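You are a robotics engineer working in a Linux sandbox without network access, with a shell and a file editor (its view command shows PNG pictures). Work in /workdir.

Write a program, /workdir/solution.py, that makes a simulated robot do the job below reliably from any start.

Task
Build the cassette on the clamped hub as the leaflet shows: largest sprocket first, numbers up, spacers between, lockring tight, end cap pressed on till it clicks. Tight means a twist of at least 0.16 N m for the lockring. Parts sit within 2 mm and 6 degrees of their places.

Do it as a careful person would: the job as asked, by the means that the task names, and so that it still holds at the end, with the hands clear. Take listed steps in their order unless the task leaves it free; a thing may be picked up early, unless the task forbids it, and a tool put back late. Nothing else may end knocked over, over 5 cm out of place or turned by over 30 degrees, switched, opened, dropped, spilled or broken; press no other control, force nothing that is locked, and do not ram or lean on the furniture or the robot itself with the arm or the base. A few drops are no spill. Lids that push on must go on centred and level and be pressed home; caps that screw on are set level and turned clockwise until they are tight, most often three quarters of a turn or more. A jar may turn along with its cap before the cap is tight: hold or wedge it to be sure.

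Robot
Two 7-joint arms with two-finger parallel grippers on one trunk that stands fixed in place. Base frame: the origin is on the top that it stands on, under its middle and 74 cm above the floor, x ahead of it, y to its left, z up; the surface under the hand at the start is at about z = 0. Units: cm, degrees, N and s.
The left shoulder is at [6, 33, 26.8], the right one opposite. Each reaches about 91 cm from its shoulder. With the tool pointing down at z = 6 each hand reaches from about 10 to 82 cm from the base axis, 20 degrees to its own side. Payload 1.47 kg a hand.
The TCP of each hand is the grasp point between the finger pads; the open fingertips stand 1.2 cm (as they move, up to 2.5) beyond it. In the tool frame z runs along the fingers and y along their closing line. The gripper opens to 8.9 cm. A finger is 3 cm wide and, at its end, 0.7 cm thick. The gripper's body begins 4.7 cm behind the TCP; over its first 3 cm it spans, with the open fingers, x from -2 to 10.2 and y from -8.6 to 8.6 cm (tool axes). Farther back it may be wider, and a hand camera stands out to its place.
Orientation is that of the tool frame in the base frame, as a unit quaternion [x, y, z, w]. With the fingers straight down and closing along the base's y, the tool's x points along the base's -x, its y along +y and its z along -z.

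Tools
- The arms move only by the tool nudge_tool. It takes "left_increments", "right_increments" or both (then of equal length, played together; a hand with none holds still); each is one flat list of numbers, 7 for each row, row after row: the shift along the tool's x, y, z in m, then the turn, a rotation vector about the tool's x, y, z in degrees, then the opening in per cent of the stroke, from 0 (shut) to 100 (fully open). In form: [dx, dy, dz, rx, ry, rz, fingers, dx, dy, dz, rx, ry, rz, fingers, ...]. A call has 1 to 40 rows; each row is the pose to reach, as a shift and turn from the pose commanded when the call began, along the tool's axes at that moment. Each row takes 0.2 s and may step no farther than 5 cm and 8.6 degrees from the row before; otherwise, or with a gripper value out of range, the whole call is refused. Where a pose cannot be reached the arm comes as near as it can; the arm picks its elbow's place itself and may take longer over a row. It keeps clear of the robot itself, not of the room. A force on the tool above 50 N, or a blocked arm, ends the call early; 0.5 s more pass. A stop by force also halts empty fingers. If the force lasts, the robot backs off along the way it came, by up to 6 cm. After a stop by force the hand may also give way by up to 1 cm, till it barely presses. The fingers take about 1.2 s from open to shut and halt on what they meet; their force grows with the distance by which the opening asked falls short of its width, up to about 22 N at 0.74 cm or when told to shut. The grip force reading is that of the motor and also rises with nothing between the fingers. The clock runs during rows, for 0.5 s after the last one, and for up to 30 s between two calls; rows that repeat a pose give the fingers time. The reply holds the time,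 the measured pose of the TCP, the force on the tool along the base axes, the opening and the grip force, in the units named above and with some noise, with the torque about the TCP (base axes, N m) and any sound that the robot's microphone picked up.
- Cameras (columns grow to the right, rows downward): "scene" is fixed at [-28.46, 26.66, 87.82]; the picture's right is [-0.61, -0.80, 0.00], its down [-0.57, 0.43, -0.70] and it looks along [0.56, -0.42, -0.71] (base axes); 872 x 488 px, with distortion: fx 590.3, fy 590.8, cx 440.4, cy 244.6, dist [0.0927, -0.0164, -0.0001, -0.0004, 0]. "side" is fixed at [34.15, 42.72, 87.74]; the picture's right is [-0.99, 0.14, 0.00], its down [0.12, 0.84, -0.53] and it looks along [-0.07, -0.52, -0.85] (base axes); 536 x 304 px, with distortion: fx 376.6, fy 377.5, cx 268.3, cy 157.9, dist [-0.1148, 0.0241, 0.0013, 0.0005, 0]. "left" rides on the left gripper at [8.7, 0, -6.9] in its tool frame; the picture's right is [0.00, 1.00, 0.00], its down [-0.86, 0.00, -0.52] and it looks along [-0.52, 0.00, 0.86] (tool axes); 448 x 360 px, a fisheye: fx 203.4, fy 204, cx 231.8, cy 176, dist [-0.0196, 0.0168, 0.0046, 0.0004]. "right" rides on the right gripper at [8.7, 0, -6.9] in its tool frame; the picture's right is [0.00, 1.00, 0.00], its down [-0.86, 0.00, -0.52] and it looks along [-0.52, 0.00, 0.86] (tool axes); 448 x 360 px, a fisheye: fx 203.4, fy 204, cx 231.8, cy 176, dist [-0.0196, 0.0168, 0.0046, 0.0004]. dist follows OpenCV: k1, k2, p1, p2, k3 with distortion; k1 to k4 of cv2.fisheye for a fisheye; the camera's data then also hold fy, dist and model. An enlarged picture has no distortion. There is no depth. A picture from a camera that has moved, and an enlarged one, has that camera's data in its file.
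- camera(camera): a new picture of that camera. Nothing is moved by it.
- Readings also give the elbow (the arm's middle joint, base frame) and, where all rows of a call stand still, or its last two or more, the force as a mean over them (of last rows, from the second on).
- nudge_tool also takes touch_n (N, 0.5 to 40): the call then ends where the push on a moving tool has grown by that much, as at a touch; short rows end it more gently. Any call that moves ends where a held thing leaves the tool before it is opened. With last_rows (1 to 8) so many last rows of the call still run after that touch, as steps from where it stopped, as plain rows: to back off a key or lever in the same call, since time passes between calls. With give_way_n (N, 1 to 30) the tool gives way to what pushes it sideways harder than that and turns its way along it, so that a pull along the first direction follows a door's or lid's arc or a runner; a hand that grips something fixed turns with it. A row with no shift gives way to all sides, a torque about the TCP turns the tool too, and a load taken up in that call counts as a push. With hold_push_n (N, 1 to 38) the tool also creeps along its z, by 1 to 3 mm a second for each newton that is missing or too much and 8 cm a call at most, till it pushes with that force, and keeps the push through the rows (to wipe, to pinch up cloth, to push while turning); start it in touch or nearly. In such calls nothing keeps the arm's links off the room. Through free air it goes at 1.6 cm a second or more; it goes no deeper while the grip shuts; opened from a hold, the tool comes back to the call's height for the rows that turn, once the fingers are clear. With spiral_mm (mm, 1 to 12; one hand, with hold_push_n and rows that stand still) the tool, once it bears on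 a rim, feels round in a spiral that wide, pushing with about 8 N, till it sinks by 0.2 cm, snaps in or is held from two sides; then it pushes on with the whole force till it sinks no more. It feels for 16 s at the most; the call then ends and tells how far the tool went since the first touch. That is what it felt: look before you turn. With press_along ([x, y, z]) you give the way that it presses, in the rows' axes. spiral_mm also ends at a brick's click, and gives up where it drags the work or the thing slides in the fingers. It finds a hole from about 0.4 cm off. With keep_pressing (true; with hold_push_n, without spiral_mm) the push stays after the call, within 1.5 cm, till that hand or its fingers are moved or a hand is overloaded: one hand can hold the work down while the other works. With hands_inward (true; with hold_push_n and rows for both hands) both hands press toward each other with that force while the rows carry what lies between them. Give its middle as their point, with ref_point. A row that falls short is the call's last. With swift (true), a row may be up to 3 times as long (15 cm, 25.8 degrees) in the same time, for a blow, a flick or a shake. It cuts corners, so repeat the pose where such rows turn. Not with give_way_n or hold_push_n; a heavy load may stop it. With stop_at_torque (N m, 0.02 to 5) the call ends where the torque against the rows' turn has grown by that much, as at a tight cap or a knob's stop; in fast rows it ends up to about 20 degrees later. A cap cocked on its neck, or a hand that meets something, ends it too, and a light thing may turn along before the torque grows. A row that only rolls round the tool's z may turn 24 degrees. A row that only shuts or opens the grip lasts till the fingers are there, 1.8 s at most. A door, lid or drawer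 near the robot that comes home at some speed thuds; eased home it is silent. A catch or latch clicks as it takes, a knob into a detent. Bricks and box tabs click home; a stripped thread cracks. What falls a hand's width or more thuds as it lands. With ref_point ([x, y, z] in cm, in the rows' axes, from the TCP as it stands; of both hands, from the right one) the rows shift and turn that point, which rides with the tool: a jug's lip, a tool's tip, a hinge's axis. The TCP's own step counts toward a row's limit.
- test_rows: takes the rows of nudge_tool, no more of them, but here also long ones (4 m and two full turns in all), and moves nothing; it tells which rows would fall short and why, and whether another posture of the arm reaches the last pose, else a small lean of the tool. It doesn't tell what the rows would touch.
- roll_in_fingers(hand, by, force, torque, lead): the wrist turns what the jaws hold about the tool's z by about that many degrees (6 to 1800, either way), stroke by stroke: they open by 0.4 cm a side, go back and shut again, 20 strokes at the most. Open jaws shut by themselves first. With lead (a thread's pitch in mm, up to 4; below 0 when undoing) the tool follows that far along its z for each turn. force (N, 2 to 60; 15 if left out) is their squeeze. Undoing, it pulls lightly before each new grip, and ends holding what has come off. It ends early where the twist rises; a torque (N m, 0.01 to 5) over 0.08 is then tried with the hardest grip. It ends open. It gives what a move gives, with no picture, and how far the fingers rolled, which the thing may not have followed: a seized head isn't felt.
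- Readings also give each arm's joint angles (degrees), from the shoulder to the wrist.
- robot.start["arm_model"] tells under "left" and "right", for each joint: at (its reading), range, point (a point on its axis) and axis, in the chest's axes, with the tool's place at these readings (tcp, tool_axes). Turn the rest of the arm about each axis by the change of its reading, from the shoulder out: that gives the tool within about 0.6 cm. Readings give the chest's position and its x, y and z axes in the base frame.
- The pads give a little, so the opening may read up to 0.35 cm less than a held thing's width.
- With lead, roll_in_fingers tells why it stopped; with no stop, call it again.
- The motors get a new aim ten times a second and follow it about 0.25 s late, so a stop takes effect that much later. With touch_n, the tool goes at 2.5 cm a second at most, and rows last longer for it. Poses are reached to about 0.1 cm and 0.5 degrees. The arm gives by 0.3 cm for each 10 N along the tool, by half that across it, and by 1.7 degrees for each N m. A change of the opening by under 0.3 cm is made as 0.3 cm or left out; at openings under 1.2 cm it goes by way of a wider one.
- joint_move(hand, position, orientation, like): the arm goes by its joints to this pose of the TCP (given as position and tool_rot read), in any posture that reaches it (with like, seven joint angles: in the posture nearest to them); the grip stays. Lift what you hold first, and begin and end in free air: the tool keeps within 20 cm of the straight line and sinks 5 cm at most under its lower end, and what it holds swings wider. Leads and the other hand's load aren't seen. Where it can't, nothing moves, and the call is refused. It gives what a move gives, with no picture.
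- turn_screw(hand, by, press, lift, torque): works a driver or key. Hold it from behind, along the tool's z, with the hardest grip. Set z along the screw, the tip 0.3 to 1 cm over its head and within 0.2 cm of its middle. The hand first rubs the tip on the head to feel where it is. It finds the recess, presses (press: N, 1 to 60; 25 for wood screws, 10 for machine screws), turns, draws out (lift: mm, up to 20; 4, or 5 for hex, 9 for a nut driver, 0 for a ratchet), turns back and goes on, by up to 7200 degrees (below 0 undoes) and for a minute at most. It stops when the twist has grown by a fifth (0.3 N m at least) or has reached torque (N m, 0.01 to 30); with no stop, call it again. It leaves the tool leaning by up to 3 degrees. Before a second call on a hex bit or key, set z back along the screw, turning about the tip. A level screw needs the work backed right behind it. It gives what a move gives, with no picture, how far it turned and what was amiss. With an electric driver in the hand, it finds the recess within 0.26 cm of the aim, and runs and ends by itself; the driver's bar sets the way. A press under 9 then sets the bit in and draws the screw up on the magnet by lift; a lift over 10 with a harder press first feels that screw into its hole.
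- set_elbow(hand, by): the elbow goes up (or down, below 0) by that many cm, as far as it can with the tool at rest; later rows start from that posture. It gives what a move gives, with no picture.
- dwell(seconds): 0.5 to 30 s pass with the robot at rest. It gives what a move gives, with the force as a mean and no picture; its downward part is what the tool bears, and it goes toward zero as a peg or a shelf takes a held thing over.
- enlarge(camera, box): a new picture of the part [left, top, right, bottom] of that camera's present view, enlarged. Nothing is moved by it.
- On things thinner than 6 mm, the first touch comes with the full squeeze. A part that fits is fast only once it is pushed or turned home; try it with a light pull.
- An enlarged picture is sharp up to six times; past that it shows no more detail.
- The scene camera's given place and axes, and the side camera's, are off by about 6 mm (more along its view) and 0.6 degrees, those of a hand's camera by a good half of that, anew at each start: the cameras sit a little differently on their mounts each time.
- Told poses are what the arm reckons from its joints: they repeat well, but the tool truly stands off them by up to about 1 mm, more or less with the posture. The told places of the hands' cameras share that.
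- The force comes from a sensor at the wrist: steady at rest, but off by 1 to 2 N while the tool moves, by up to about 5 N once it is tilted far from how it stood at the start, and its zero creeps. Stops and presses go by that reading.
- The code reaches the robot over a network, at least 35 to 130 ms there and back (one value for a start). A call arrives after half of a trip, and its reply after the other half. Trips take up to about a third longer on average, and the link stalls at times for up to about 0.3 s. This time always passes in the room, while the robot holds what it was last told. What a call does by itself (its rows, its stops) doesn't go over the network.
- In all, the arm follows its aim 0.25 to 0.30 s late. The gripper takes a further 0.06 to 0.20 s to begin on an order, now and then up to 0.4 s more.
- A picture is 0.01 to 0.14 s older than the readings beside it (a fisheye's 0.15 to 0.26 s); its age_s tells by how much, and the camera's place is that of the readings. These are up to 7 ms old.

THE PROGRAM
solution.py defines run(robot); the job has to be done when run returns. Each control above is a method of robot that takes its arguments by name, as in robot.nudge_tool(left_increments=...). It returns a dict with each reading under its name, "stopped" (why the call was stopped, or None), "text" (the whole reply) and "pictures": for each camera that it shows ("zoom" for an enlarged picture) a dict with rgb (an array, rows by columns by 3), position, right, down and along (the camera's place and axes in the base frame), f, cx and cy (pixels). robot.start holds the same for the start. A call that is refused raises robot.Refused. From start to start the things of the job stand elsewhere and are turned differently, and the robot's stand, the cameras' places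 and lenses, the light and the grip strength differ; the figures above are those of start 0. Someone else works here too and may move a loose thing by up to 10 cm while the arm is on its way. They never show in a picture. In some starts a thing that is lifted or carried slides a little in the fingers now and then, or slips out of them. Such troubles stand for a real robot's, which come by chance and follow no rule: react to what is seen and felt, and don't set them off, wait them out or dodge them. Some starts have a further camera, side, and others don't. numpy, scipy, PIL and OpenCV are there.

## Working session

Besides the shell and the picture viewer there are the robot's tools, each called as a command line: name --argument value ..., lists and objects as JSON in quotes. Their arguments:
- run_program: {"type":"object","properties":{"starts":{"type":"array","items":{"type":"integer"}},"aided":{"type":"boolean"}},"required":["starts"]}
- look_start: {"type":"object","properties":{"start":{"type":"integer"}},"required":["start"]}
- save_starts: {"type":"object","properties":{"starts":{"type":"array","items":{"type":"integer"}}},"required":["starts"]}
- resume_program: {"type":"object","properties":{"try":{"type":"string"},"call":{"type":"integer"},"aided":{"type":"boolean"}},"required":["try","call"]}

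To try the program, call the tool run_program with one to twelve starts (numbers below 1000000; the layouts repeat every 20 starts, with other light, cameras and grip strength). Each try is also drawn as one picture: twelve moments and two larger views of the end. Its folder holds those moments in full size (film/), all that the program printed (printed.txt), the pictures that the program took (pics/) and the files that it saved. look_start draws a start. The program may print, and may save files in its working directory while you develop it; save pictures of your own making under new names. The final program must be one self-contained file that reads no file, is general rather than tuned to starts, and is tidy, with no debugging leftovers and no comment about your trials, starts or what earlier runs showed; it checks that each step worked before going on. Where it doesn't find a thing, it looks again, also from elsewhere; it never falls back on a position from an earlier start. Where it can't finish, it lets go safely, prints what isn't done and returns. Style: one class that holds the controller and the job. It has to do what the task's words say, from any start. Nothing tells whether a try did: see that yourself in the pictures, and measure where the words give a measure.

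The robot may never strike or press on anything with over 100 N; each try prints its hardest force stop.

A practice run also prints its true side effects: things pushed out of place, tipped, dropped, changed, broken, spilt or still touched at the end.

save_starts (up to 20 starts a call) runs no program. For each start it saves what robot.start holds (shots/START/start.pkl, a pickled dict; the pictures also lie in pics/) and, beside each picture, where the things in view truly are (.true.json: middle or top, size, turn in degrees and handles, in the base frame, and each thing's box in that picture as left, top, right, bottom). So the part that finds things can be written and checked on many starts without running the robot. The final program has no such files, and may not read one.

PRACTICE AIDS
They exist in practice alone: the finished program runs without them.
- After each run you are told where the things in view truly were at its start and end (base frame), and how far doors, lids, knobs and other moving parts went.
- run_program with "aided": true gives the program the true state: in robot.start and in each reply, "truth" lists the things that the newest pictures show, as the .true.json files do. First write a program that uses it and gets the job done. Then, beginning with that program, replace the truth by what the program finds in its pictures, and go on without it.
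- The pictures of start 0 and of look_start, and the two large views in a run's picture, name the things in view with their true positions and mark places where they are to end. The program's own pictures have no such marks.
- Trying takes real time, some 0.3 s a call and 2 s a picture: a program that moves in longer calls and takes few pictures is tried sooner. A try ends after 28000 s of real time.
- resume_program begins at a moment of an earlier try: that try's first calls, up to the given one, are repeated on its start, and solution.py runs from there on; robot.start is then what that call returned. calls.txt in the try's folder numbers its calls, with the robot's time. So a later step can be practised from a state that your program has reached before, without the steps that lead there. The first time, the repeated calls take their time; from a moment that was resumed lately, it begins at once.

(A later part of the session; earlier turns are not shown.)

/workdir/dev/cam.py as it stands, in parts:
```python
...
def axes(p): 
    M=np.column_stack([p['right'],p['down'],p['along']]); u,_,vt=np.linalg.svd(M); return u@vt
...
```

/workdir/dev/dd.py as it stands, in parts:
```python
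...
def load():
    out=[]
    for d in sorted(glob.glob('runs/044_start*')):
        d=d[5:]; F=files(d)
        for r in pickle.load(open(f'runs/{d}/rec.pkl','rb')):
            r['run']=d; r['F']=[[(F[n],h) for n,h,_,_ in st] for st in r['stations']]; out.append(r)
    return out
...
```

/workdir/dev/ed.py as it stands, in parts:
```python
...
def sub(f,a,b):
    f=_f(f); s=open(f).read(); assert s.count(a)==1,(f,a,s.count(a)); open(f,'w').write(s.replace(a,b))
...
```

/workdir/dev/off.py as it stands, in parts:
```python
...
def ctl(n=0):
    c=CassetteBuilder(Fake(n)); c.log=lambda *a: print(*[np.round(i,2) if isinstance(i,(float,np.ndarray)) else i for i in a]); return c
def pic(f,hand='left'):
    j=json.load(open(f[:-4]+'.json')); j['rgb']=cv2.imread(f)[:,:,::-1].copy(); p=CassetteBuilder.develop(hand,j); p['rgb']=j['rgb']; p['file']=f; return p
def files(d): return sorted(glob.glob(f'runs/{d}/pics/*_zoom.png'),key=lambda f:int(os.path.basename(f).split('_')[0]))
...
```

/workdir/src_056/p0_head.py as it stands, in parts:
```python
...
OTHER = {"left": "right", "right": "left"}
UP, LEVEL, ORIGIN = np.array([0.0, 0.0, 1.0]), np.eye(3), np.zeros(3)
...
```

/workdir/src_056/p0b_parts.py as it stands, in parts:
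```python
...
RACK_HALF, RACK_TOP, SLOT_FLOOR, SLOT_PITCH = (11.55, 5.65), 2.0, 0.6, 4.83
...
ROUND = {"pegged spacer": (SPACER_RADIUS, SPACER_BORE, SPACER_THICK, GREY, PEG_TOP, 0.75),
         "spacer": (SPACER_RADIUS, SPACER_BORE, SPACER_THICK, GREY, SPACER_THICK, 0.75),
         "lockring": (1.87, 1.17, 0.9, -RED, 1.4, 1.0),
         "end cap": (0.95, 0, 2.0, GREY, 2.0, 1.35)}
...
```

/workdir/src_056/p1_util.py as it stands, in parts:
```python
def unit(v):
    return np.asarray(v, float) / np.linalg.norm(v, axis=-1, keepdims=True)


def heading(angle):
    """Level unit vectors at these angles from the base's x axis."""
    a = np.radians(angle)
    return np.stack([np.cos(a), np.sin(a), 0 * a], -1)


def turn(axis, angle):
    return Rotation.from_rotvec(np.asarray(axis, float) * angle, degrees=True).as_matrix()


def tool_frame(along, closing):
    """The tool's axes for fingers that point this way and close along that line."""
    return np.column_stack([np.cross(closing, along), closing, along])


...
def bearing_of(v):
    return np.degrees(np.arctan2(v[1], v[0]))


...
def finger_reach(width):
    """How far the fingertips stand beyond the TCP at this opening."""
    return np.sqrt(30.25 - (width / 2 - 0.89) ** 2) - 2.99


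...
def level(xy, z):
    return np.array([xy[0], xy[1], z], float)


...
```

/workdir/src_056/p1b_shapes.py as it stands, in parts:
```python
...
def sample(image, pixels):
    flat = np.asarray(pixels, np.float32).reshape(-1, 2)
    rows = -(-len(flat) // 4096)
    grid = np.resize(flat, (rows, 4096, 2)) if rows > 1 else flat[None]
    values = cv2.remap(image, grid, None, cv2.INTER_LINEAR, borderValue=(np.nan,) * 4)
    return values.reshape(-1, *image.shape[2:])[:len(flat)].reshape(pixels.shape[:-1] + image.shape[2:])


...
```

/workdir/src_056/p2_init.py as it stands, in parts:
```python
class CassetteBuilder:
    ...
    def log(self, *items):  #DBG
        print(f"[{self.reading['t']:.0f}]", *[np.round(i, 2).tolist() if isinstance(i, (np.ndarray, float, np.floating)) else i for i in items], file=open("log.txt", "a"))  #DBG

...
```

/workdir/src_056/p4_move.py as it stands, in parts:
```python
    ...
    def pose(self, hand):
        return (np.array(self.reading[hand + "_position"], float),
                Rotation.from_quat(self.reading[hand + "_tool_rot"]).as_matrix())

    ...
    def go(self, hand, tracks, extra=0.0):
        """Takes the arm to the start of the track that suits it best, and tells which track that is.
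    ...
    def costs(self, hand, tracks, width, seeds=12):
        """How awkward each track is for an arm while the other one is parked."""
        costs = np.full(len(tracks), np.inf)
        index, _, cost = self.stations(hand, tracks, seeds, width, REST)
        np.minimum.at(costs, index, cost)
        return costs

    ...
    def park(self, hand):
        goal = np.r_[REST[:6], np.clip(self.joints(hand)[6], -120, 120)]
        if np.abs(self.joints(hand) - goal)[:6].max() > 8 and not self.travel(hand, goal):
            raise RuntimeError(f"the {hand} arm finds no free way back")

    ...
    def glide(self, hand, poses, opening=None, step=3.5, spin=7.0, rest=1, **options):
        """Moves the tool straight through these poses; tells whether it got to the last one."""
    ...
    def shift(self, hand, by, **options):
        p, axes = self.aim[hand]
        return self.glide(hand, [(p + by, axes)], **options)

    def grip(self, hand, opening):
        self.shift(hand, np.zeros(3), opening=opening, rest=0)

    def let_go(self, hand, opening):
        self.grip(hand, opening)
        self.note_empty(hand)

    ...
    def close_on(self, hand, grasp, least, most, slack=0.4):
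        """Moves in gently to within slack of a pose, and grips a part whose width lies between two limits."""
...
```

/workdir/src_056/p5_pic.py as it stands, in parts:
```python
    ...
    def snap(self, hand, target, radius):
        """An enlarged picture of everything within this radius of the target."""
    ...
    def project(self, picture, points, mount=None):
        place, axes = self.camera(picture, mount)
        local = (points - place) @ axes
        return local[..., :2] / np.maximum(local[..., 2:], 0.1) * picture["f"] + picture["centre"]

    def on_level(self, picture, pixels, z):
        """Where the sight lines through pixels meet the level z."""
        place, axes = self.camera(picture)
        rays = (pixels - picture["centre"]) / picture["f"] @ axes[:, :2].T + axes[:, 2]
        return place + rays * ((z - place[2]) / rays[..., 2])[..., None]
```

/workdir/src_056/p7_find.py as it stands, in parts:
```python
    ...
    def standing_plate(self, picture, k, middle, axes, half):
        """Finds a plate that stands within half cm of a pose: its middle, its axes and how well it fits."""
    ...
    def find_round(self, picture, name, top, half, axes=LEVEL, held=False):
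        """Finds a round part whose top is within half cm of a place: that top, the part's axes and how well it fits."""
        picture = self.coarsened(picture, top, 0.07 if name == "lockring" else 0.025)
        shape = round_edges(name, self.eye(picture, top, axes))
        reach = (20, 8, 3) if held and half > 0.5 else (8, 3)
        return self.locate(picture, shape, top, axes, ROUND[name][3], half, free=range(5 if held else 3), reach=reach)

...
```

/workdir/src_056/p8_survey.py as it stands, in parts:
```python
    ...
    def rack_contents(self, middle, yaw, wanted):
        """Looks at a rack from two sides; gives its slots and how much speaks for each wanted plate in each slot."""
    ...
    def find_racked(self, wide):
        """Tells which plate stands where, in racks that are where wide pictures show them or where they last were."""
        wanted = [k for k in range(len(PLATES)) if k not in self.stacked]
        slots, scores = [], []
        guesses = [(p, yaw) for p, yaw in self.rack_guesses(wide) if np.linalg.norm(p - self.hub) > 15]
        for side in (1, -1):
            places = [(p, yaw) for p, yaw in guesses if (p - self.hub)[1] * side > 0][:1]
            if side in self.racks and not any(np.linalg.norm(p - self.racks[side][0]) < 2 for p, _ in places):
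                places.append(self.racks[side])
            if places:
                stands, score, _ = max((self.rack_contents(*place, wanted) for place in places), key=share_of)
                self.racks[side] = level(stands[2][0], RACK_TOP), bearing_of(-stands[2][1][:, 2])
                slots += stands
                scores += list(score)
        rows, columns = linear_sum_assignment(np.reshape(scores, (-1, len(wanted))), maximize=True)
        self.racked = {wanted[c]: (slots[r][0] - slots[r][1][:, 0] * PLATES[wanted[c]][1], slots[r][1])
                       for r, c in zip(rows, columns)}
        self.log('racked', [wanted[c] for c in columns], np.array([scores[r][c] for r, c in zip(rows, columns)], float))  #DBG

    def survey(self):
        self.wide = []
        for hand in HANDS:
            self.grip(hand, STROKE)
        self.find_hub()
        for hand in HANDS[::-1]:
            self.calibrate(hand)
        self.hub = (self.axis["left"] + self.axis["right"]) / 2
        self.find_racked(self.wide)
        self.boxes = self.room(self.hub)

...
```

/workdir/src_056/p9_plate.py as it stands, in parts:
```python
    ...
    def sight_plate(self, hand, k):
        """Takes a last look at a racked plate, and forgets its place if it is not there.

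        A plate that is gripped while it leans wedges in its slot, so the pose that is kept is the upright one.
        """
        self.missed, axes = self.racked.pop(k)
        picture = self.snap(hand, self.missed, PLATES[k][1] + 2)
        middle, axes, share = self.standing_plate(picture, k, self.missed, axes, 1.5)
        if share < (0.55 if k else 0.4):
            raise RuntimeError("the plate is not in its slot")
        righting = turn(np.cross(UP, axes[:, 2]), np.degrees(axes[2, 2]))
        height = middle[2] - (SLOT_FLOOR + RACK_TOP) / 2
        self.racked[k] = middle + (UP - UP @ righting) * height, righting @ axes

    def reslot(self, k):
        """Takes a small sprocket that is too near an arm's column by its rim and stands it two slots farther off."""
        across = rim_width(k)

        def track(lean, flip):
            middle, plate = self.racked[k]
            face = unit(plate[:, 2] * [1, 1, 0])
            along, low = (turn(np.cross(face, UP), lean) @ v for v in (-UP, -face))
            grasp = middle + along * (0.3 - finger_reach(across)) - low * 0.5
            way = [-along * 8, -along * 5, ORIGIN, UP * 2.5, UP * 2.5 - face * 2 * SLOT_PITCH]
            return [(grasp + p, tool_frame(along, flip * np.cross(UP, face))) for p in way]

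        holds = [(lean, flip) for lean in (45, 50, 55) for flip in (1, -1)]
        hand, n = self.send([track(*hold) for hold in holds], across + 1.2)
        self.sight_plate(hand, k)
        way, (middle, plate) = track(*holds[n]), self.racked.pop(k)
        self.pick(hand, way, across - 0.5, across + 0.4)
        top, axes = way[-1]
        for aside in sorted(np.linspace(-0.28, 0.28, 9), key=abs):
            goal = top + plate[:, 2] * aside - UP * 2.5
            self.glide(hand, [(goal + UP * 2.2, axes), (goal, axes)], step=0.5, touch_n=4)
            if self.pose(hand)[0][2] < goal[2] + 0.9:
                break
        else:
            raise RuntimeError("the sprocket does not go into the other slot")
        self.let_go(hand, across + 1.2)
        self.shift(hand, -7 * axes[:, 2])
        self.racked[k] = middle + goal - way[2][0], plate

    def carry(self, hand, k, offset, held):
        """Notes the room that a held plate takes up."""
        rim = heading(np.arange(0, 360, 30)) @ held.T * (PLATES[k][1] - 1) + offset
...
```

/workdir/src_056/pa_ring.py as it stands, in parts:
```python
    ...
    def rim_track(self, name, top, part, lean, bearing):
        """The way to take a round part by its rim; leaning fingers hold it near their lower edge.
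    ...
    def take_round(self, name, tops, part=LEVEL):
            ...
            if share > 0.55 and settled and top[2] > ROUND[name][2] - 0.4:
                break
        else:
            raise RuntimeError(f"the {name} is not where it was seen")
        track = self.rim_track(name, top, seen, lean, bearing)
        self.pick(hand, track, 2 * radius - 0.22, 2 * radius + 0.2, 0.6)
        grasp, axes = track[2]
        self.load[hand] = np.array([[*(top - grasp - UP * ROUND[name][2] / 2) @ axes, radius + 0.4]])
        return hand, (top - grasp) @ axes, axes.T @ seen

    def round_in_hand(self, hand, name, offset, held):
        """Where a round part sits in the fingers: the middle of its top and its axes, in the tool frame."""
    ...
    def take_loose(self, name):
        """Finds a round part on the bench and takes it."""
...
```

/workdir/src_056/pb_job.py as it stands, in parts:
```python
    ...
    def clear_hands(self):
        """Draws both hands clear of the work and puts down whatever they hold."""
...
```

View /workdir/v/b.png

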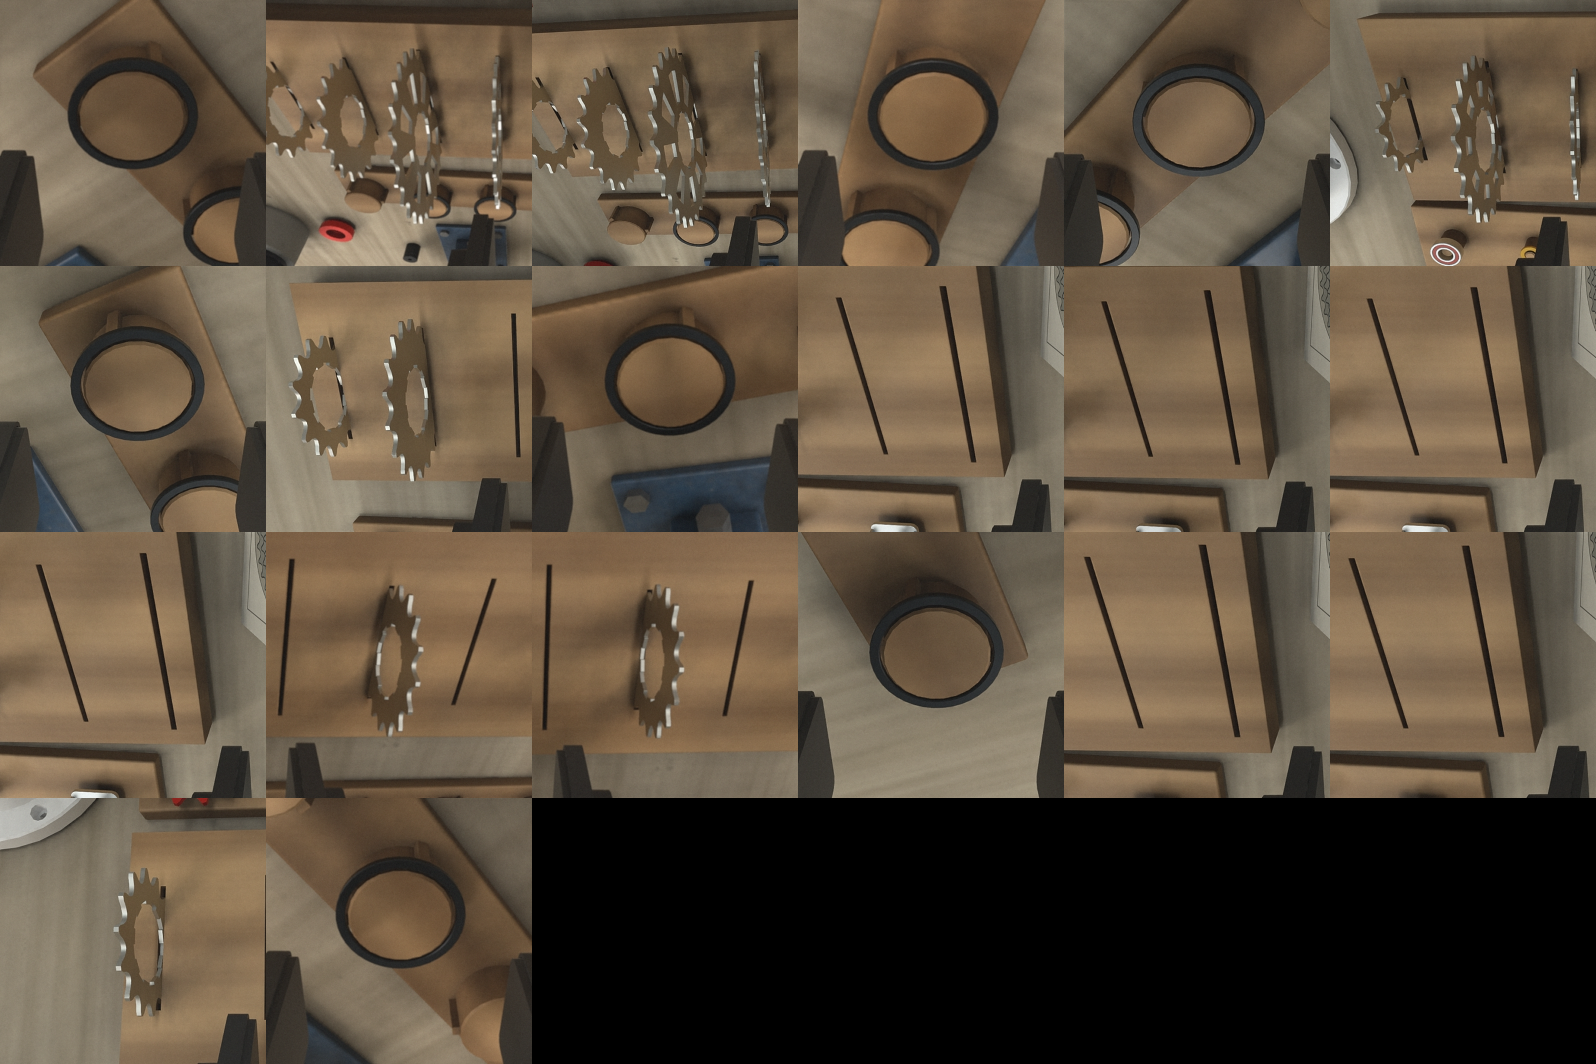

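```bash
cd /workdir && cat src/p6_fit.py; sed -n '/def showing/,/def standing_plate/p' src/p7_find.py;  sed -n '/def slots/,/^    def [a-z]*_[a-z]*(self/p' src/p7_find.py; sed -n '/def develop/,/def snap/p' src/p5_pic.py
```

```text
    def plan_view(self, picture, middle, half, step):
        """The picture redrawn on the level through middle: the base-frame points of its cells and their tones."""
        points = middle + grid(half, step)
        return points, sample(picture["tone"], self.project(picture, points))

    @staticmethod
    def peaks(points, score, floor, apart):
        """The best-scoring points above floor, best first and no two of them nearer than apart."""
        score, found = np.nan_to_num(score, nan=-np.inf), []
        while score.max() > floor and len(found) < 20:
            found.append(points.reshape(-1, 3)[score.argmax()])
            score = np.where(np.linalg.norm(points - found[-1], axis=-1) < apart, -np.inf, score)
        return found

    def strokes(self, picture, shape):
        """The middles of a shape's strokes in a picture and the unit vectors across them, toward the lighter side."""
        ends = self.project(picture, shape)
        run = unit(ends[..., 1, :] - ends[..., 0, :] + 1e-9)
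        return ends.mean(-2), np.stack([-run[..., 1], run[..., 0]], -1)

    @staticmethod
    def contrast(picture, ahead, behind, mix):
        """The step in tone between two sets of pixels: signed for one mix, and by size for a pair of mixes."""
        step = np.nan_to_num(sample(picture["tone"], ahead) - sample(picture["tone"], behind)) @ np.transpose(mix)
        return step if np.ndim(mix) == 1 else np.linalg.norm(step, axis=-1)

    def support(self, picture, shapes, mix, blur=1.0):
        """How much contrast the picture has across each of these shapes, up to 1."""
        middles, across = self.strokes(picture, shapes)
        step = self.contrast(picture, middles + blur * across, middles - blur * across, mix)
        return np.tanh(step / 0.25).mean(-1)

    def agreement(self, picture, shapes, blur=1.0):
        """How well the picture's edges, faint or strong, run along each of these shapes, up to 1."""
        if blur not in picture["fields"]:
            tones = picture["tone"] @ EITHER.T
            slope = np.nan_to_num(cv2.Sobel(tones, -1, 1, 0) + 1j * cv2.Sobel(tones, -1, 0, 1))
            doubled = (slope ** 2).sum(2) / ((np.abs(slope) ** 2).sum(2) + 0.04)
            picture["fields"][blur] = cv2.GaussianBlur(np.dstack([doubled.real, doubled.imag]), (0, 0), blur / 2)
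        middles, across = self.strokes(picture, shapes)
        doubled = np.nan_to_num(sample(picture["fields"][blur], middles)) @ [1, 1j]
        return (doubled * (across @ [1, -1j]) ** 2).real.mean(-1)

    def fit(self, picture, model, guess, mix, reach=4.0, faint=0.06):
        """Draws a model, a function from numbers to strokes, onto the nearest edges within reach pixels.

        Gives the numbers and the share of the strokes that lie on an edge.
        """
        values = np.array(guess, float)
        for span in (reach, reach * 0.6, 2.0, 1.5, 1.5):
            middles, across = self.strokes(picture, model(values))
            offsets = np.arange(-span - 0.5, span + 0.6, 0.25)
            line = middles[:, None] + offsets[:, None] * across[:, None]
            step = self.contrast(picture, line + 0.75 * across[:, None], line - 0.75 * across[:, None], mix)
            crest = (step[:, 1:-1] >= step[:, :-2]) & (step[:, 1:-1] > step[:, 2:])
            worth = crest * np.clip(step[:, 1:-1], 0, None) * np.exp(-0.5 * (offsets[1:-1] / span) ** 2)
            best, each = worth.argmax(1) + 1, np.arange(len(step))
            before, top, after = (step[each, best + k] for k in (-1, 0, 1))
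            miss = offsets[best] + np.clip(0.125 * (after - before) / np.maximum(2 * top - before - after, 1e-6), -1, 1)
            seen = (worth.max(1) > 0) & (top > faint)
            jac = np.stack([((self.strokes(picture, model(values + 0.01 * e))[0] - middles) * across).sum(1) / 0.01
                            for e in np.eye(len(values))], 1)
            change = np.zeros(len(values))
            for scale in (span, span / 2, span / 4, 0.4):
                weight = seen * np.clip(top, 0, 0.3) / (1 + ((miss - jac @ change) / scale) ** 2) ** 2
                normal = jac.T @ (jac * weight[:, None])
                change = np.linalg.solve(normal + 1e-3 * np.diag((jac ** 2).sum(0) + 1e-3), jac.T @ (weight * miss))
            values += change
        return values, float(np.mean(seen & (np.abs(miss - jac @ change) < 0.8)))

    def eye(self, picture, middle, axes=LEVEL):
        """Where a picture's camera stands, in the axes of a body."""
        return (self.camera(picture)[0] - middle) @ axes

    def locate(self, picture, shape, middle, axes, mix, half, swing=0, free=(0, 1, 2), reach=(8, 4)):
        """Finds a rigid shape within half cm and swing degrees of a pose: its middle, its axes and how well it fits.

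        free lists what may change: 0 to 2 are shifts along the body's axes and 3 to 5 turns about them.
        """
        chosen = np.eye(6)[list(free)]

        def model(v):
            change = v @ chosen
            return (shape @ turn(change[3:], 5).T + change[:3]) @ axes.T + middle

        pixel = np.linalg.norm(self.eye(picture, middle)) / picture["f"]
        step = max(1.5 * pixel, half / 12)
        spots = grid(half, step).reshape(-1, 3)
        twists = np.linspace(-swing, swing, int(swing) + 1) / 5
        sparse = slice(None, None, len(shape) // 200 + 1)
        rate = self.agreement if mix is EITHER else partial(self.support, mix=mix)
        scores = [rate(picture, model(twist * chosen[:, 5])[sparse] + (spots @ axes.T)[:, None, None],
                       blur=round(step / pixel, 1)) for twist in twists]
        n, spot = np.unravel_index(np.argmax(scores), np.shape(scores))
        values = chosen @ np.r_[spots[spot], 0, 0, twists[n]]
        for span in reach:
            values, share = self.fit(picture, model, values, mix, span)
        change = values @ chosen
        return middle + axes @ change[:3], axes @ turn(change[3:], 5), share
    def showing(self, picture, k, middle, axes):
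        """The edges of a standing plate that show above the rack, in its own axes."""
        shape = plate_edges(k, self.eye(picture, middle, axes))
        return shape[(shape @ axes[2] + middle[2]).min(1) > RACK_TOP]

    def standing_plate(self, picture, k, middle, axes, half):
    def slots(self, picture, middle, yaw):
        """The floors of a rack's slots, each with the axes of a plate that stands in it, number to the robot."""
        axes = turn(UP, yaw)
        corners = np.array([(1, -1, 0), (1, 1, 0), (-1, 1, 0), (-1, -1, 0)]) * (*RACK_HALF, 0)
        shape = silhouette(polygon(corners, 16), RACK_TOP, self.eye(picture, middle, axes))
        middle, axes, _ = self.locate(picture, shape, middle, axes, BLUE, 2.4, 8, (0, 1, 5))
        self.log('rack', middle, bearing_of(axes[:, 0]), _)  #DBG
        standing = turn(axes[:, 1], 2) @ np.column_stack([-UP, -axes[:, 1], -axes[:, 0]])
        return [(level(middle + axes[:, 0] * (SLOT_PITCH * n - 0.35), SLOT_FLOOR), standing) for n in range(-2, 3)]

    def showing(self, picture, k, middle, axes):
        """The edges of a standing plate that show above the rack, in its own axes."""
        shape = plate_edges(k, self.eye(picture, middle, axes))
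        return shape[(shape @ axes[2] + middle[2]).min(1) > RACK_TOP]

    def standing_plate(self, picture, k, middle, axes, half):
    def develop(hand, shot):
        rgb = cv2.GaussianBlur(np.asarray(shot["rgb"], np.float32), (0, 0), 0.7)
        axes = Rotation.from_matrix(np.column_stack([shot["right"], shot["down"], shot["along"]])).as_matrix()
        return {"hand": hand, "tone": np.log(rgb + 10), "place": np.array(shot["position"], float), "axes": axes,
                "f": shot["f"], "centre": np.array([shot["cx"], shot["cy"]], float), "fields": {}}

    def coarsened(self, picture, middle, grain):
        """The picture with pixels that are at least grain cm wide at this place."""
        scale = min(1, np.linalg.norm(self.eye(picture, middle)) / picture["f"] / grain)
        tone = cv2.resize(picture["tone"], None, fx=scale, fy=scale, interpolation=cv2.INTER_AREA)
        centre = (picture["centre"] + 0.5) * scale - 0.5
        return {**picture, "tone": tone, "f": picture["f"] * scale, "centre": centre, "fields": {}}

    def camera(self, picture, mount=None):
        """The place and axes of a picture's camera, with the error of its mount taken out."""
        mount = self.mount[picture["hand"]] if mount is None else mount
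        return picture["place"] + picture["axes"] @ mount[:3], picture["axes"] @ turn(mount[3:], 1)

    def project(self, picture, points, mount=None):
        place, axes = self.camera(picture, mount)
        local = (points - place) @ axes
        return local[..., :2] / np.maximum(local[..., 2:], 0.1) * picture["f"] + picture["centre"]

    def on_level(self, picture, pixels, z):
        """Where the sight lines through pixels meet the level z."""
        place, axes = self.camera(picture)
        rays = (pixels - picture["centre"]) / picture["f"] @ axes[:, :2].T + axes[:, 2]
        return place + rays * ((z - place[2]) / rays[..., 2])[..., None]
```

```bash
cd /workdir && cat > dev/t_rack.py <<'E'
from off import *
d='056_start323'
calls=[l.split() for l in open(f'runs/{d}/calls.txt') if l[0].isdigit()]
en=[float(c[1]) for c in calls if c[3]=='enlarge']; F=files(d)
def before(t,n): 
    i=min(range(len(en)),key=lambda i:abs(en[i]-t)); return F[i-n:i]
c=ctl(3); c.hub=np.array([25.8,-4,0.])
racks={1:(np.array([25.5,21,RACK_TOP]),0.),-1:(np.array([28.0,-28.7,RACK_TOP]),3.)}
allp=[]
for t,wanted in ((439,range(3,10)),(760,range(3,10)),(1327.2,range(7,10)),(1843.8,range(7,10)),(2356,range(7,10)),(2927.5,(8,9))):
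    fs=before(t,7); P=[pic(f) for f in fs]
    P=[p for p in P if abs(p['place'][2]-38)<.7]
    print('t',t,[(os.path.basename(p['file']),p['place'].round(0).tolist()) for p in P])
    for a,b in zip(P[::2],P[1::2]):
        side=1 if a['place'][1]>0 else -1
        it=iter([a,b]); c.overview=lambda *x: next(it)
        mid=(a['place']*13+b['place']*9)/22; yaw=bearing_of(a['place']-b['place'])
        slots,score,tot=c.rack_contents(level(mid,RACK_TOP),yaw,list(wanted))
        print(side,mid,yaw,np.array([s[0][0] for s in slots])); print(score.T)
        allp+= [a['file'],b['file']]
open('/tmp/r.txt','w').write(' '.join(allp))
E
cd dev && time python3 t_rack.py 2>&1 | grep -v '^rack\|^contents'; cd ..; python3 mont.py v/b.png 6 266 $(cut -d' ' -f1-24 /tmp/r.txt); grep -n "^PLATES" -A3 src/p0b_parts.py
```

```text
t 439 [('376_zoom.png', [35.0, 21.0, 38.0]), ('381_zoom.png', [13.0, 20.0, 38.0]), ('386_zoom.png', [37.0, -28.0, 38.0]), ('391_zoom.png', [15.0, -28.0, 38.0])]
1 [25.62 20.18 37.98] 2.9537381154341213 [15.41 20.24 25.07 29.9  34.73]
[[0.9  0.91 1.29 1.19 1.06]
 [0.96 0.94 1.26 1.39 1.15]
 [1.03 1.02 1.27 1.31 1.23]
 [1.02 1.15 1.26 1.27 1.21]
 [1.15 1.2  1.25 1.32 1.28]
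 [1.31 1.1  1.26 1.3  1.33]
 [1.41 1.15 1.27 1.3  1.35]]
-1 [ 28.03 -28.1   37.99] -0.052205707204680735 [17.8  22.62 27.45 32.27 37.1 ]
[[0.92 1.07 0.92 0.89 1.2 ]
 [0.98 1.15 0.96 0.97 1.29]
 [1.01 1.31 1.08 1.01 1.35]
 [1.03 1.29 1.16 1.03 1.34]
 [1.17 1.27 1.38 1.15 1.43]
 [1.33 1.32 1.32 1.22 1.46]
 [1.53 1.26 1.24 1.25 1.46]]
t 760 [('530_zoom.png', [26.0, 34.0, 38.0]), ('534_zoom.png', [10.0, 18.0, 38.0]), ('538_zoom.png', [34.0, 21.0, 38.0]), ('542_zoom.png', [12.0, 21.0, 38.0]), ('546_zoom.png', [37.0, -28.0, 38.0]), ('550_zoom.png', [15.0, -28.0, 38.0])]
1 [19.31 27.15 37.98] 45.14728959717517 [10.78 13.76 16.73 19.7  22.68]
[[0.54 0.71 1.06 0.93 0.97]
 [0.49 0.73 1.13 0.91 0.93]
 [0.5  0.78 1.16 0.86 0.9 ]
 [0.53 0.75 1.21 0.87 0.94]
 [0.52 0.8  1.28 0.88 0.92]
 [0.53 0.88 1.35 0.92 0.99]
 [0.47 0.91 1.35 0.99 1.04]]
1 [25.39 21.14 37.98] -0.46771026003851235 [15.3  20.13 24.96 29.79 34.62]
[[0.93 0.91 1.37 1.24 1.11]
 [1.   1.01 1.24 1.41 1.19]
 [1.12 1.1  1.25 1.31 1.26]
 [1.09 1.35 1.24 1.26 1.26]
 [1.27 1.22 1.25 1.31 1.31]
 [1.47 1.1  1.28 1.3  1.37]
 [1.39 1.08 1.38 1.31 1.42]]
-1 [ 27.98 -27.84  38.01] -0.13177478953525285 [17.88 22.7  27.53 32.35 37.18]
[[0.93 1.07 0.95 1.04 1.21]
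 [0.98 1.21 1.02 1.14 1.29]
 [1.07 1.39 1.13 1.2  1.34]
 [1.12 1.29 1.22 1.22 1.31]
 [1.23 1.25 1.47 1.33 1.43]
 [1.39 1.3  1.34 1.33 1.46]
 [1.58 1.25 1.24 1.37 1.45]]
t 1327.2 [('942_zoom.png', [35.0, 21.0, 38.0]), ('946_zoom.png', [13.0, 21.0, 38.0]), ('950_zoom.png', [37.0, -28.0, 38.0]), ('954_zoom.png', [15.0, -28.0, 38.0])]
1 [25.57 21.12 37.98] 0.23428402618489744 [15.32 20.15 24.98 29.81 34.64]
[[1.29 1.05 1.11 1.29 1.35]
 [1.49 1.15 1.17 1.3  1.39]
 [1.4  1.2  1.2  1.34 1.43]]
-1 [ 28.   -28.09  38.  ] 0.20920319449649197 [17.81 22.63 27.46 32.29 37.11]
[[1.25 1.08 1.45 1.33 1.45]
 [1.38 1.13 1.32 1.34 1.48]
 [1.57 1.22 1.25 1.37 1.46]]
t 1843.8 [('1238_zoom.png', [35.0, 21.0, 38.0]), ('1243_zoom.png', [13.0, 21.0, 38.0]), ('1247_zoom.png', [37.0, -28.0, 38.0]), ('1252_zoom.png', [15.0, -28.0, 38.0])]
1 [25.58 20.76 37.95] 0.155977235861768 [15.81 20.64 25.47 30.3  35.13]
[[1.27 1.05 1.09 1.29 1.34]
 [1.42 1.11 1.18 1.32 1.38]
 [1.37 1.17 1.2  1.34 1.41]]
-1 [ 28.01 -28.03  37.96] 0.02600806880518425 [17.8  22.63 27.45 32.28 37.11]
[[1.19 0.94 1.35 1.13 1.42]
 [1.35 1.03 1.31 1.21 1.47]
 [1.55 1.06 1.23 1.24 1.46]]
t 2356 [('1533_zoom.png', [35.0, 20.0, 38.0]), ('1538_zoom.png', [13.0, 21.0, 38.0]), ('1542_zoom.png', [37.0, -28.0, 38.0]), ('1546_zoom.png', [15.0, -28.0, 38.0])]
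1 [25.64 20.76 37.98] -2.9263106260922127 [15.35 20.18 25.01 29.84 34.67]
[[1.18 0.92 0.95 1.11 1.33]
 [1.41 1.01 0.99 1.14 1.38]
 [1.42 1.03 0.98 1.19 1.4 ]]
-1 [ 28.01 -28.1   37.98] 0.1303952676241154 [17.83 22.66 27.48 32.31 37.13]
[[1.23 1.08 1.42 1.31 1.44]
 [1.39 1.15 1.3  1.35 1.48]
 [1.56 1.22 1.24 1.37 1.46]]
t 2927.5 [('1901_zoom.png', [35.0, 21.0, 38.0]), ('1905_zoom.png', [13.0, 21.0, 38.0]), ('1909_zoom.png', [37.0, -28.0, 38.0]), ('1913_zoom.png', [15.0, -28.0, 38.0])]
1 [25.63 21.07 38.01] 0.05218193412711707 [15.33 20.16 24.99 29.81 34.64]
[[1.41 1.16 1.16 1.29 1.41]
 [1.38 1.2  1.24 1.33 1.45]]
-1 [ 28.05 -28.07  37.98] -0.026114756401772785 [17.83 22.66 27.49 32.31 37.14]
[[1.37 1.14 1.15 1.35 1.49]
 [1.59 1.22 1.19 1.37 1.46]]
2:PLATES = [(0, 7.1)] + [(n, 0.635 / np.sin(np.pi / n) + 0.22) for n in (32, 28, 25, 22, 20, 18, 16, 14, 12)]
3-PLATE_THICK, SPLINE_PITCH, FIRST_SMALL = 0.18, 40, 6
4-FEED_BEARINGS, FEED_DEPTH, TWISTS = range(50, 101, 10), 13.8, (0, 0, 1.5, -1.5, 3, -3)
5-RACK_HALF, RACK_TOP, SLOT_FLOOR, SLOT_PITCH = (11.55, 5.65), 2.0, 0.6, 4.83
real	0m10.976s
user	0m10.706s
sys	0m0.151s
```

```bash
cd /workdir; sed -n '/def find_round/,/^    def [a-z]*_[a-z]*(self/p' src/p7_find.py; sed -n '/def loose_guesses/,/^    def [a-z]*_[a-z]*(self/p' src/p7_find.py;  sed -n '/def round_edges/,/^def /p' src/p1b_shapes.py; cat src/p2_init.py; cat src/p0b_parts.py; cat > dev/t_lock.py <<'E'
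from off import *
c=ctl(3)
rows=[]
for d in sorted(glob.glob('runs/05[1236]_start*')):
    F=files(os.path.basename(d))
    if '320' in d: F=[f for f in F if 770<int(os.path.basename(f).split('_')[0])<830]
    else: F=F[-14:]
    for f in F:
        j=json.load(open(f[:-4]+'.json'))
        if j['position'][2]>17: continue
        p=pic(f); h,w=p['rgb'].shape[:2]; m=p['rgb'][h//4:3*h//4,w//4:3*w//4].astype(float)
        if (m[...,0]>2.2*m[...,1]).mean()<.15: continue
        g=c.on_level(p,np.array([w/2,h/2]),1.4)
        top,_,share=c.find_round(p,'lockring',g,1.3)
        band=np.multiply.outer(np.linspace(1.3,1.7,9),heading(np.arange(0,360,10)))
        t=sample(p['tone'],c.project(p,top+band))[...,0]
        rough=np.median(np.ptp(t,axis=0))
        rows.append((rough,share,top[2],f))
for r in sorted(rows): print('%.3f %.2f %.2f %s'%r)
E
cd dev; time python3 t_lock.py | awk 'NR<4 || NR>30'
```

```text
    def find_round(self, picture, name, top, half, axes=LEVEL, held=False):
        """Finds a round part whose top is within half cm of a place: that top, the part's axes and how well it fits."""
        picture = self.coarsened(picture, top, 0.07 if name == "lockring" else 0.025)
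        shape = round_edges(name, self.eye(picture, top, axes))
        reach = (20, 8, 3) if held and half > 0.5 else (8, 3)
        return self.locate(picture, shape, top, axes, ROUND[name][3], half, free=range(5 if held else 3), reach=reach)

    def clutter(self, picture, top):
        """Points round top and level with it, at which a picture shows something other than the bare bench."""
        points, tone = self.plan_view(picture, top, 4.5, 0.08)
        unlike = (tone - np.nanmedian(self.plan_view(picture, top, 9, 0.3)[1], (0, 1))) @ EITHER.T / (0.7, 0.25)
        return points[np.linalg.norm(unlike, axis=2) > 1]

    def loose_guesses(self, picture, name):
    def loose_guesses(self, picture, name):
        """Places on the bench near the hub where a picture may show this part, the likeliest first."""
        radius, _, _, mix, height, _ = ROUND[name]
        step = 0.15
        points, tone = self.plan_view(picture, level(self.hub, height * 0.7), 30, step)
        tone = np.nan_to_num(tone @ mix, nan=float(np.nanmedian(tone @ mix)))
        apart = np.linalg.norm(grid(radius + 1.5, step), axis=-1)
        part = (apart < radius - 0.1) & (apart >= ROUND[name][1])
        around = (apart > radius + 0.5) & (apart < radius + 1.5)
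        score = cv2.filter2D(tone, -1, around / around.sum() - part / part.sum())
        near = np.linalg.norm((points - self.hub)[..., :2], axis=-1)
        score[(near > 29) | (near < 4) | (points[..., 0] > self.hub[0] + 16)] = 0
        return [level(p, height) for p in self.peaks(points, score, 0.3, 3)]
def round_edges(name, eye):
    """The outline of a round part about the middle of its top."""
    radius, bore, wall = ROUND[name][:3]
    rings = [circle(ORIGIN, radius)] + [circle(ORIGIN, bore)[:, ::-1]] * (name == "spacer")
    return silhouette(np.vstack(rings), wall, eye)



def grid(half, step):
class CassetteBuilder:
    def __init__(self, robot):
        self.robot = robot
        self.troubles = RuntimeError, ValueError, cv2.error, robot.Refused
        self.reading = robot.start
        self.rng = np.random.default_rng(1)
        self.aim = {hand: self.pose(hand) for hand in HANDS}
        self.opening = {hand: STROKE for hand in HANDS}
        self.load = {hand: NO_LOAD for hand in HANDS}
        self.source = {}
        self.gripped = {}
        self.heard = ""
        self.mount = {hand: np.zeros(6) for hand in HANDS}
        self.wide = []
        self.searches = 0
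        self.attempt = 0
        self.hub = None
        self.axis = {}
        self.phase = 0.0
        self.racks = {}
        self.racked = {}
        self.spacers = []
        self.missed = None
        self.cloud = np.zeros((0, 3))
        self.stacked = {}
        self.placed = set()
        # Until the hub is found, the arms keep clear of its surroundings wherever ahead it may stand.
        self.boxes = [box for y in (-15, 15) for box in self.room(np.array([25.0, y, 0]), clutter=TALLEST)]

    def log(self, *items):  #DBG
        print(f"[{self.reading['t']:.0f}]", *[np.round(i, 2).tolist() if isinstance(i, (np.ndarray, float, np.floating)) else i for i in items], file=open("log.txt", "a"))  #DBG

    @staticmethod
    def room(hub, clutter=3.0, ease=0):
        """Boxes round the bench top, the leaflets that lean behind the hub, the kits to both sides and the walls."""
        lean, square = turn([0, 1, 0], 33), np.eye(3)
        return [(hub + [0, 0, -40], square, np.array([150, 150, 40])),
                (hub + [10, 0, 0], square, np.array([26, 150, clutter])),
                (hub + [14 + ease, 0, 0] + lean @ [10, 0, 15], lean, np.array([10, 150, 15])),
                (hub + [3, -60, -ease], square, np.array([10, 25, 11])),
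                (hub + [3, 56, -ease], square, np.array([10, 20, 8])),
                (hub + [83, 0, 0], square, np.array([50, 150, 150])),
                (hub + [0, 125, 0], square, np.array([150, 50, 150])),
                (hub + [0, -135, 0], square, np.array([150, 50, 150])),
                (hub + [0, 0, 135], square, np.array([150, 150, 50]))]

    def drums(self):
        """Cylinders round the hub, its stack and the racked plates: (middle, axis, radius, half height)."""
        drums = [(p, axes[:, 2], PLATES[k][1], 0.1) for k, (p, axes) in self.racked.items()]
        if self.hub is not None:
            drums += [(level(self.hub, 8.0), UP, 1.8, 8.0)]
            drums += [(level(self.hub, 5.5), UP, 7.1 if self.stacked else 3.3, 5.5)]
            drums += [(level(self.hub, 12.0), UP, 4.5, 0.8)] * (len(self.stacked) > 6)
        return drums

# The plates in their order: teeth (0 for the spoke guard) and outer radius.
PLATES = [(0, 7.1)] + [(n, 0.635 / np.sin(np.pi / n) + 0.22) for n in (32, 28, 25, 22, 20, 18, 16, 14, 12)]
PLATE_THICK, SPLINE_PITCH, FIRST_SMALL = 0.18, 40, 6
FEED_BEARINGS, FEED_DEPTH, TWISTS = range(50, 101, 10), 13.8, (0, 0, 1.5, -1.5, 3, -3)
RACK_HALF, RACK_TOP, SLOT_FLOOR, SLOT_PITCH = (11.55, 5.65), 2.0, 0.6, 4.83
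SPACER_RADIUS, SPACER_BORE, SPACER_THICK, PEG_RADIUS, PEG_TOP = 2.07, 1.8, 0.255, 1.72, 2.85
FLANGE_RADIUS, FLANGE_TOP, SHOULDER_TOP, BODY_TOP, AXLE_TOP = 3.1, 10.3, 10.8, 14.6, 16.2
TALLEST = 17

# Mixes of the logarithms of red, green and blue.
GREY = np.array([1, 1, 1], np.float32) / 3
BLUE = np.array([-1, 0, 1], np.float32)
RED = np.array([1, -0.5, -0.5], np.float32)
EITHER = np.array([GREY, BLUE])

# The round parts: outer radius, radius of the hole that shows, height of the wall that shows, the mix of colours in
# which they look dark, the height of their top where they are kept, and how far under it the fingertips go.
ROUND = {"pegged spacer": (SPACER_RADIUS, SPACER_BORE, SPACER_THICK, GREY, PEG_TOP, 0.75),
         "spacer": (SPACER_RADIUS, SPACER_BORE, SPACER_THICK, GREY, SPACER_THICK, 0.75),
         "lockring": (1.87, 1.17, 0.9, -RED, 1.4, 1.0),
         "end cap": (0.95, 0, 2.0, GREY, 2.0, 1.35)}
SPACER_BIAS = np.array([0.02, 0.03, 0])
LOCKRING_SET, LOCKRING_TIGHT, CAP_HOME = 15.9, 15.3, 16.7

0.015 1.00 0.77 runs/052_start295/pics/773_zoom.png
0.017 0.98 1.19 runs/056_start315/pics/760_zoom.png
0.017 0.88 1.85 runs/052_start289/pics/1217_zoom.png
0.032 0.08 1.42 runs/052_start290/pics/768_zoom.png
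0.033 0.92 1.75 runs/052_start289/pics/1278_zoom.png
0.034 1.00 1.44 runs/053_start310/pics/787_zoom.png
0.034 0.94 1.76 runs/052_start289/pics/1257_zoom.png
0.036 0.98 1.75 runs/053_start304/pics/771_zoom.png
0.037 0.88 1.52 runs/056_start317/pics/755_zoom.png
0.038 0.90 1.38 runs/052_start296/pics/762_zoom.png
0.038 0.98 1.78 runs/053_start301/pics/777_zoom.png
0.039 0.90 1.32 runs/056_start322/pics/779_zoom.png
0.044 1.00 1.82 runs/052_start298/pics/759_zoom.png
0.048 0.96 1.36 runs/056_start323/pics/2234_zoom.png
0.052 0.96 1.27 runs/053_start303/pics/793_zoom.png
0.054 0.92 1.21 runs/052_start288/pics/748_zoom.png
0.160 0.98 0.16 runs/056_start320/pics/794_zoom.png
real	0m3.148s
user	0m2.300s
sys	0m0.268s
```

```bash
cd /workdir/dev && cat > e60.py <<'E'
from ed import *
sub('p2_init.py','''        self.racked = {}
''','''        self.racked = {}
        self.owners = {}
''')
sub('p8_survey.py','''        """Tells which plate stands where, in racks that are where wide pictures show them or where they last were."""
''','''        """Tells which plate stands where, in racks that are where wide pictures show them or where they last were.

        An empty slot looks much like a plate seen edge on, so a slot that had one plate is not given to another.
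        """
''')
sub('p8_survey.py','''                scores += list(score)
''','''                scores += [row - 0.5 * np.not_equal(wanted, self.owners.get((side, n), wanted))
                           for n, row in enumerate(score, -2)]
''')
sub('p8_survey.py','''    def survey(self):''','''    def note_owner(self, middle, k):
        """Notes which plate belongs in the slot at this place."""
        for side, (place, yaw) in self.racks.items():
            if np.linalg.norm((middle - place)[:2]) < RACK_HALF[0]:
                self.owners[side, round((middle - place) @ heading(yaw) / SLOT_PITCH)] = k

    def survey(self):''')
sub('p9_plate.py','''            raise RuntimeError("the plate is not in its slot")
''','''            raise RuntimeError("the plate is not in its slot")
        self.note_owner(middle, k)
''')
sub('p9_plate.py','''        self.racked[k] = middle + goal - way[2][0], plate
''','''        self.racked[k] = middle + goal - way[2][0], plate
        self.note_owner(middle, None)
        self.note_owner(self.racked[k][0], k)
''')
sub('pa_ring.py','''        return hand, (top - grasp) @ axes, axes.T @ seen
''','''        taken = hand, (top - grasp) @ axes, axes.T @ seen
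        upside_down = name == "lockring" and self.attempt and self.thread_shows(picture, top)
        return self.turn_over(name, *taken) if upside_down else taken

    def thread_shows(self, picture, top):
        """Whether a lockring shows its threaded stub instead of its plain face."""
        band = np.multiply.outer(np.linspace(1.3, 1.7, 9), heading(np.arange(0, 360, 10)))
        reds = sample(picture["tone"], self.project(picture, top + band))[..., 0]
        self.log('thread shows', np.median(np.ptp(reds, axis=0)), top)  #DBG
        return np.median(np.ptp(reds, axis=0)) > 0.085

    def turn_over(self, name, giver, offset, held):
        """The other hand takes a held round part from its far side; gives that hand and the part's pose in it."""
        hand, (radius, _, thick, _, _, depth) = OTHER[giver], ROUND[name]
        opening, bearings = 2 * radius + 1.6, np.array([70, 90, 110]) * (1 if giver == "left" else -1)

        def approaches(p, axes):
            face = axes @ held[:, 2]
            grasp = p + axes @ offset + face * (depth - thick - finger_reach(2 * radius))
            tools = [tool_frame(face, flip * unit(np.cross(face, axes[:, 1]))) for flip in (1, -1)]
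            return [[(grasp - face * away, tool) for away in (9, 6.5)] for tool in tools]

        turns = [turn(heading(b), roll) @ tool_frame(heading(b), UP) @ held.T
                 for b in bearings for roll in range(0, 360, 45)]
        offers = [(level(self.hub, 29) - axes @ offset, axes) for axes in turns]
        taking = self.costs(hand, [track for offer in offers for track in approaches(*offer)], opening)
        self.go(giver, [[offer] for offer in offers], taking.reshape(-1, 2).min(1))
        (p, axes), load = self.pose(giver), self.load[giver]
        tracks = approaches(p, axes)
        self.grip(hand, opening)
        near, tool = tracks[self.go(hand, tracks)][1]
        self.close_on(hand, (near + 6.5 * tool[:, 2], tool), 2 * radius - 0.22, 2 * radius + 0.2)
        self.let_go(giver, opening)
        self.shift(giver, -7 * axes[:, 2])
        self.load[hand] = load
        self.park(giver)
        return hand, UP * (finger_reach(2 * radius) - depth), turn([1, 0, 0], 180)
''')
E
python3 e60.py; cat > t_sight.py <<'E'
from off import *
c=ctl(3); c.hub=np.array([25.8,-4,0.])
for f,k,mid,yaw in (('257',3,(25.5,21,5.9),0),('399',3,(25.5,21,5.9),0),('399',3,(25.07,21,5.9),0),('1552',7,(28.0,-28.7,4.1),3),('1552',7,(27.5,-28.1,4.1),0),('1700',7,(27.5,-28.1,4.1),0),('1700',7,(28.0,-28.7,4.1),3)):
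    p=pic(f'runs/056_start323/pics/{f}_zoom.png'); axes=turn(UP,yaw)
    st=turn(axes[:, 1], 2) @ np.column_stack([-UP, -axes[:, 1], -axes[:, 0]])
    print(f,end=' '); c.standing_plate(p,k,np.array(mid),st,1.5)
E
python3 t_sight.py; grep -n "def tool_frame" -A6 ../src/p1_util.py; grep -n "def turn" -A5 ../src/p1_util.py; grep -n "def finger_reach" -A5 ../src/*.py; grep -n "def heading" -A5 ../src/p1_util.py; cat ../mk.sh
```

```text
257 standing 3 [25.69 21.28  5.51] [ 0.19  0.28 -0.39] [-0.    0.33 -0.1 ] [ 0.1   0.38 -0.  ] 0.67
399 standing 3 [25.52 21.24  5.81] [ 0.02  0.24 -0.09] [-0.   -0.46 -0.06] [ 0.06 -0.35 -0.  ] 0.82
399 standing 3 [25.52 21.24  5.81] [ 0.45  0.24 -0.09] [-0.   -0.46 -0.06] [ 0.07 -0.35 -0.  ] 0.82
1552 standing 7 [ 28.   -28.92   4.04] [-0.   -0.22 -0.06] [0.   0.5  0.64] [-0.66  0.43  0.03] 0.63
1552 standing 7 [ 27.96 -28.88   3.96] [ 0.46 -0.78 -0.14] [ 0.08 -2.48  0.55] [-0.56  0.28  0.02] 0.63
1700 standing 7 [ 27.97 -28.88   3.98] [ 0.47 -0.78 -0.12] [ 0.07 -2.53  0.36] [-0.35 -0.25  0.01] 0.63
1700 standing 7 [ 28.   -28.9    4.05] [-0.   -0.2  -0.05] [-0.    0.44  0.48] [-0.47 -0.15  0.02] 0.64
16:def tool_frame(along, closing):
17-    """The tool's axes for fingers that point this way and close along that line."""
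18-    return np.column_stack([np.cross(closing, along), closing, along])
19-
20-
21-def upright(bearing):
22-    """The tool's axes with the fingers straight down and the camera toward this bearing."""
12:def turn(axis, angle):
13-    return Rotation.from_rotvec(np.asarray(axis, float) * angle, degrees=True).as_matrix()
14-
15-
16-def tool_frame(along, closing):
17-    """The tool's axes for fingers that point this way and close along that line."""
../src/p1_util.py:34:def finger_reach(width):
../src/p1_util.py-35-    """How far the fingertips stand beyond the TCP at this opening."""
../src/p1_util.py-36-    return np.sqrt(30.25 - (width / 2 - 0.89) ** 2) - 2.99
../src/p1_util.py-37-
../src/p1_util.py-38-
../src/p1_util.py-39-def share_of(found):
6:def heading(angle):
7-    """Level unit vectors at these angles from the base's x axis."""
8-    a = np.radians(angle)
9-    return np.stack([np.cos(a), np.sin(a), 0 * a], -1)
10-
11-
#!/bin/bash
cd /workdir; cat src/p*.py > dev/sol.py; cat dev/sol.py "$@" > solution.py; python3 -m py_compile solution.py
```

```bash
cd /workdir && python3 -c "
import numpy as np; print(0.5*np.not_equal([1,2],None), 0.5*np.not_equal([1,2],2), 0.5*np.not_equal([1,2],[1,2]))" && cat > dev/test_flip.py <<'E'


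def run(robot):
    c = CassetteBuilder(robot)
    c.survey()
    c.stacked = dict.fromkeys(range(10), 0)
    def down(hand, place):
        tracks = [c.rim_track("lockring", place + UP * .3, LEVEL, 0, b)[:3] for b in range(0, 360, 20)]
        t = tracks[c.go(hand, tracks)]
        c.glide(hand, t[1:2]); c.glide(hand, [(t[2][0] - UP, t[2][1])], touch_n=3)
        c.let_go(hand, 5.4); c.shift(hand, 6 * UP)
        c.snap(hand, place, 4)
        c.park(hand)
    taken = c.take_loose("lockring")
    place = level(c.source[taken[0]][0][2][0], 1.4)
    for n in range(4):
        c.attempt = 1 + (n == 3)
        try:
            if n == 0:
                taken = c.turn_over("lockring", *taken)
            else:
                taken = c.take_loose("lockring")
                if n == 2:
                    taken = c.turn_over("lockring", *taken)
            c.round_in_hand(taken[0], "lockring", *taken[1:])
            down(taken[0], place)
            print('ok', n, taken[0])
        except c.troubles as e:
            print(n, e); c.clear_hands()
E
./mk.sh dev/test_flip.py
```

```text
[0.5 0.5] [0.5 0. ] [0. 0.]
```

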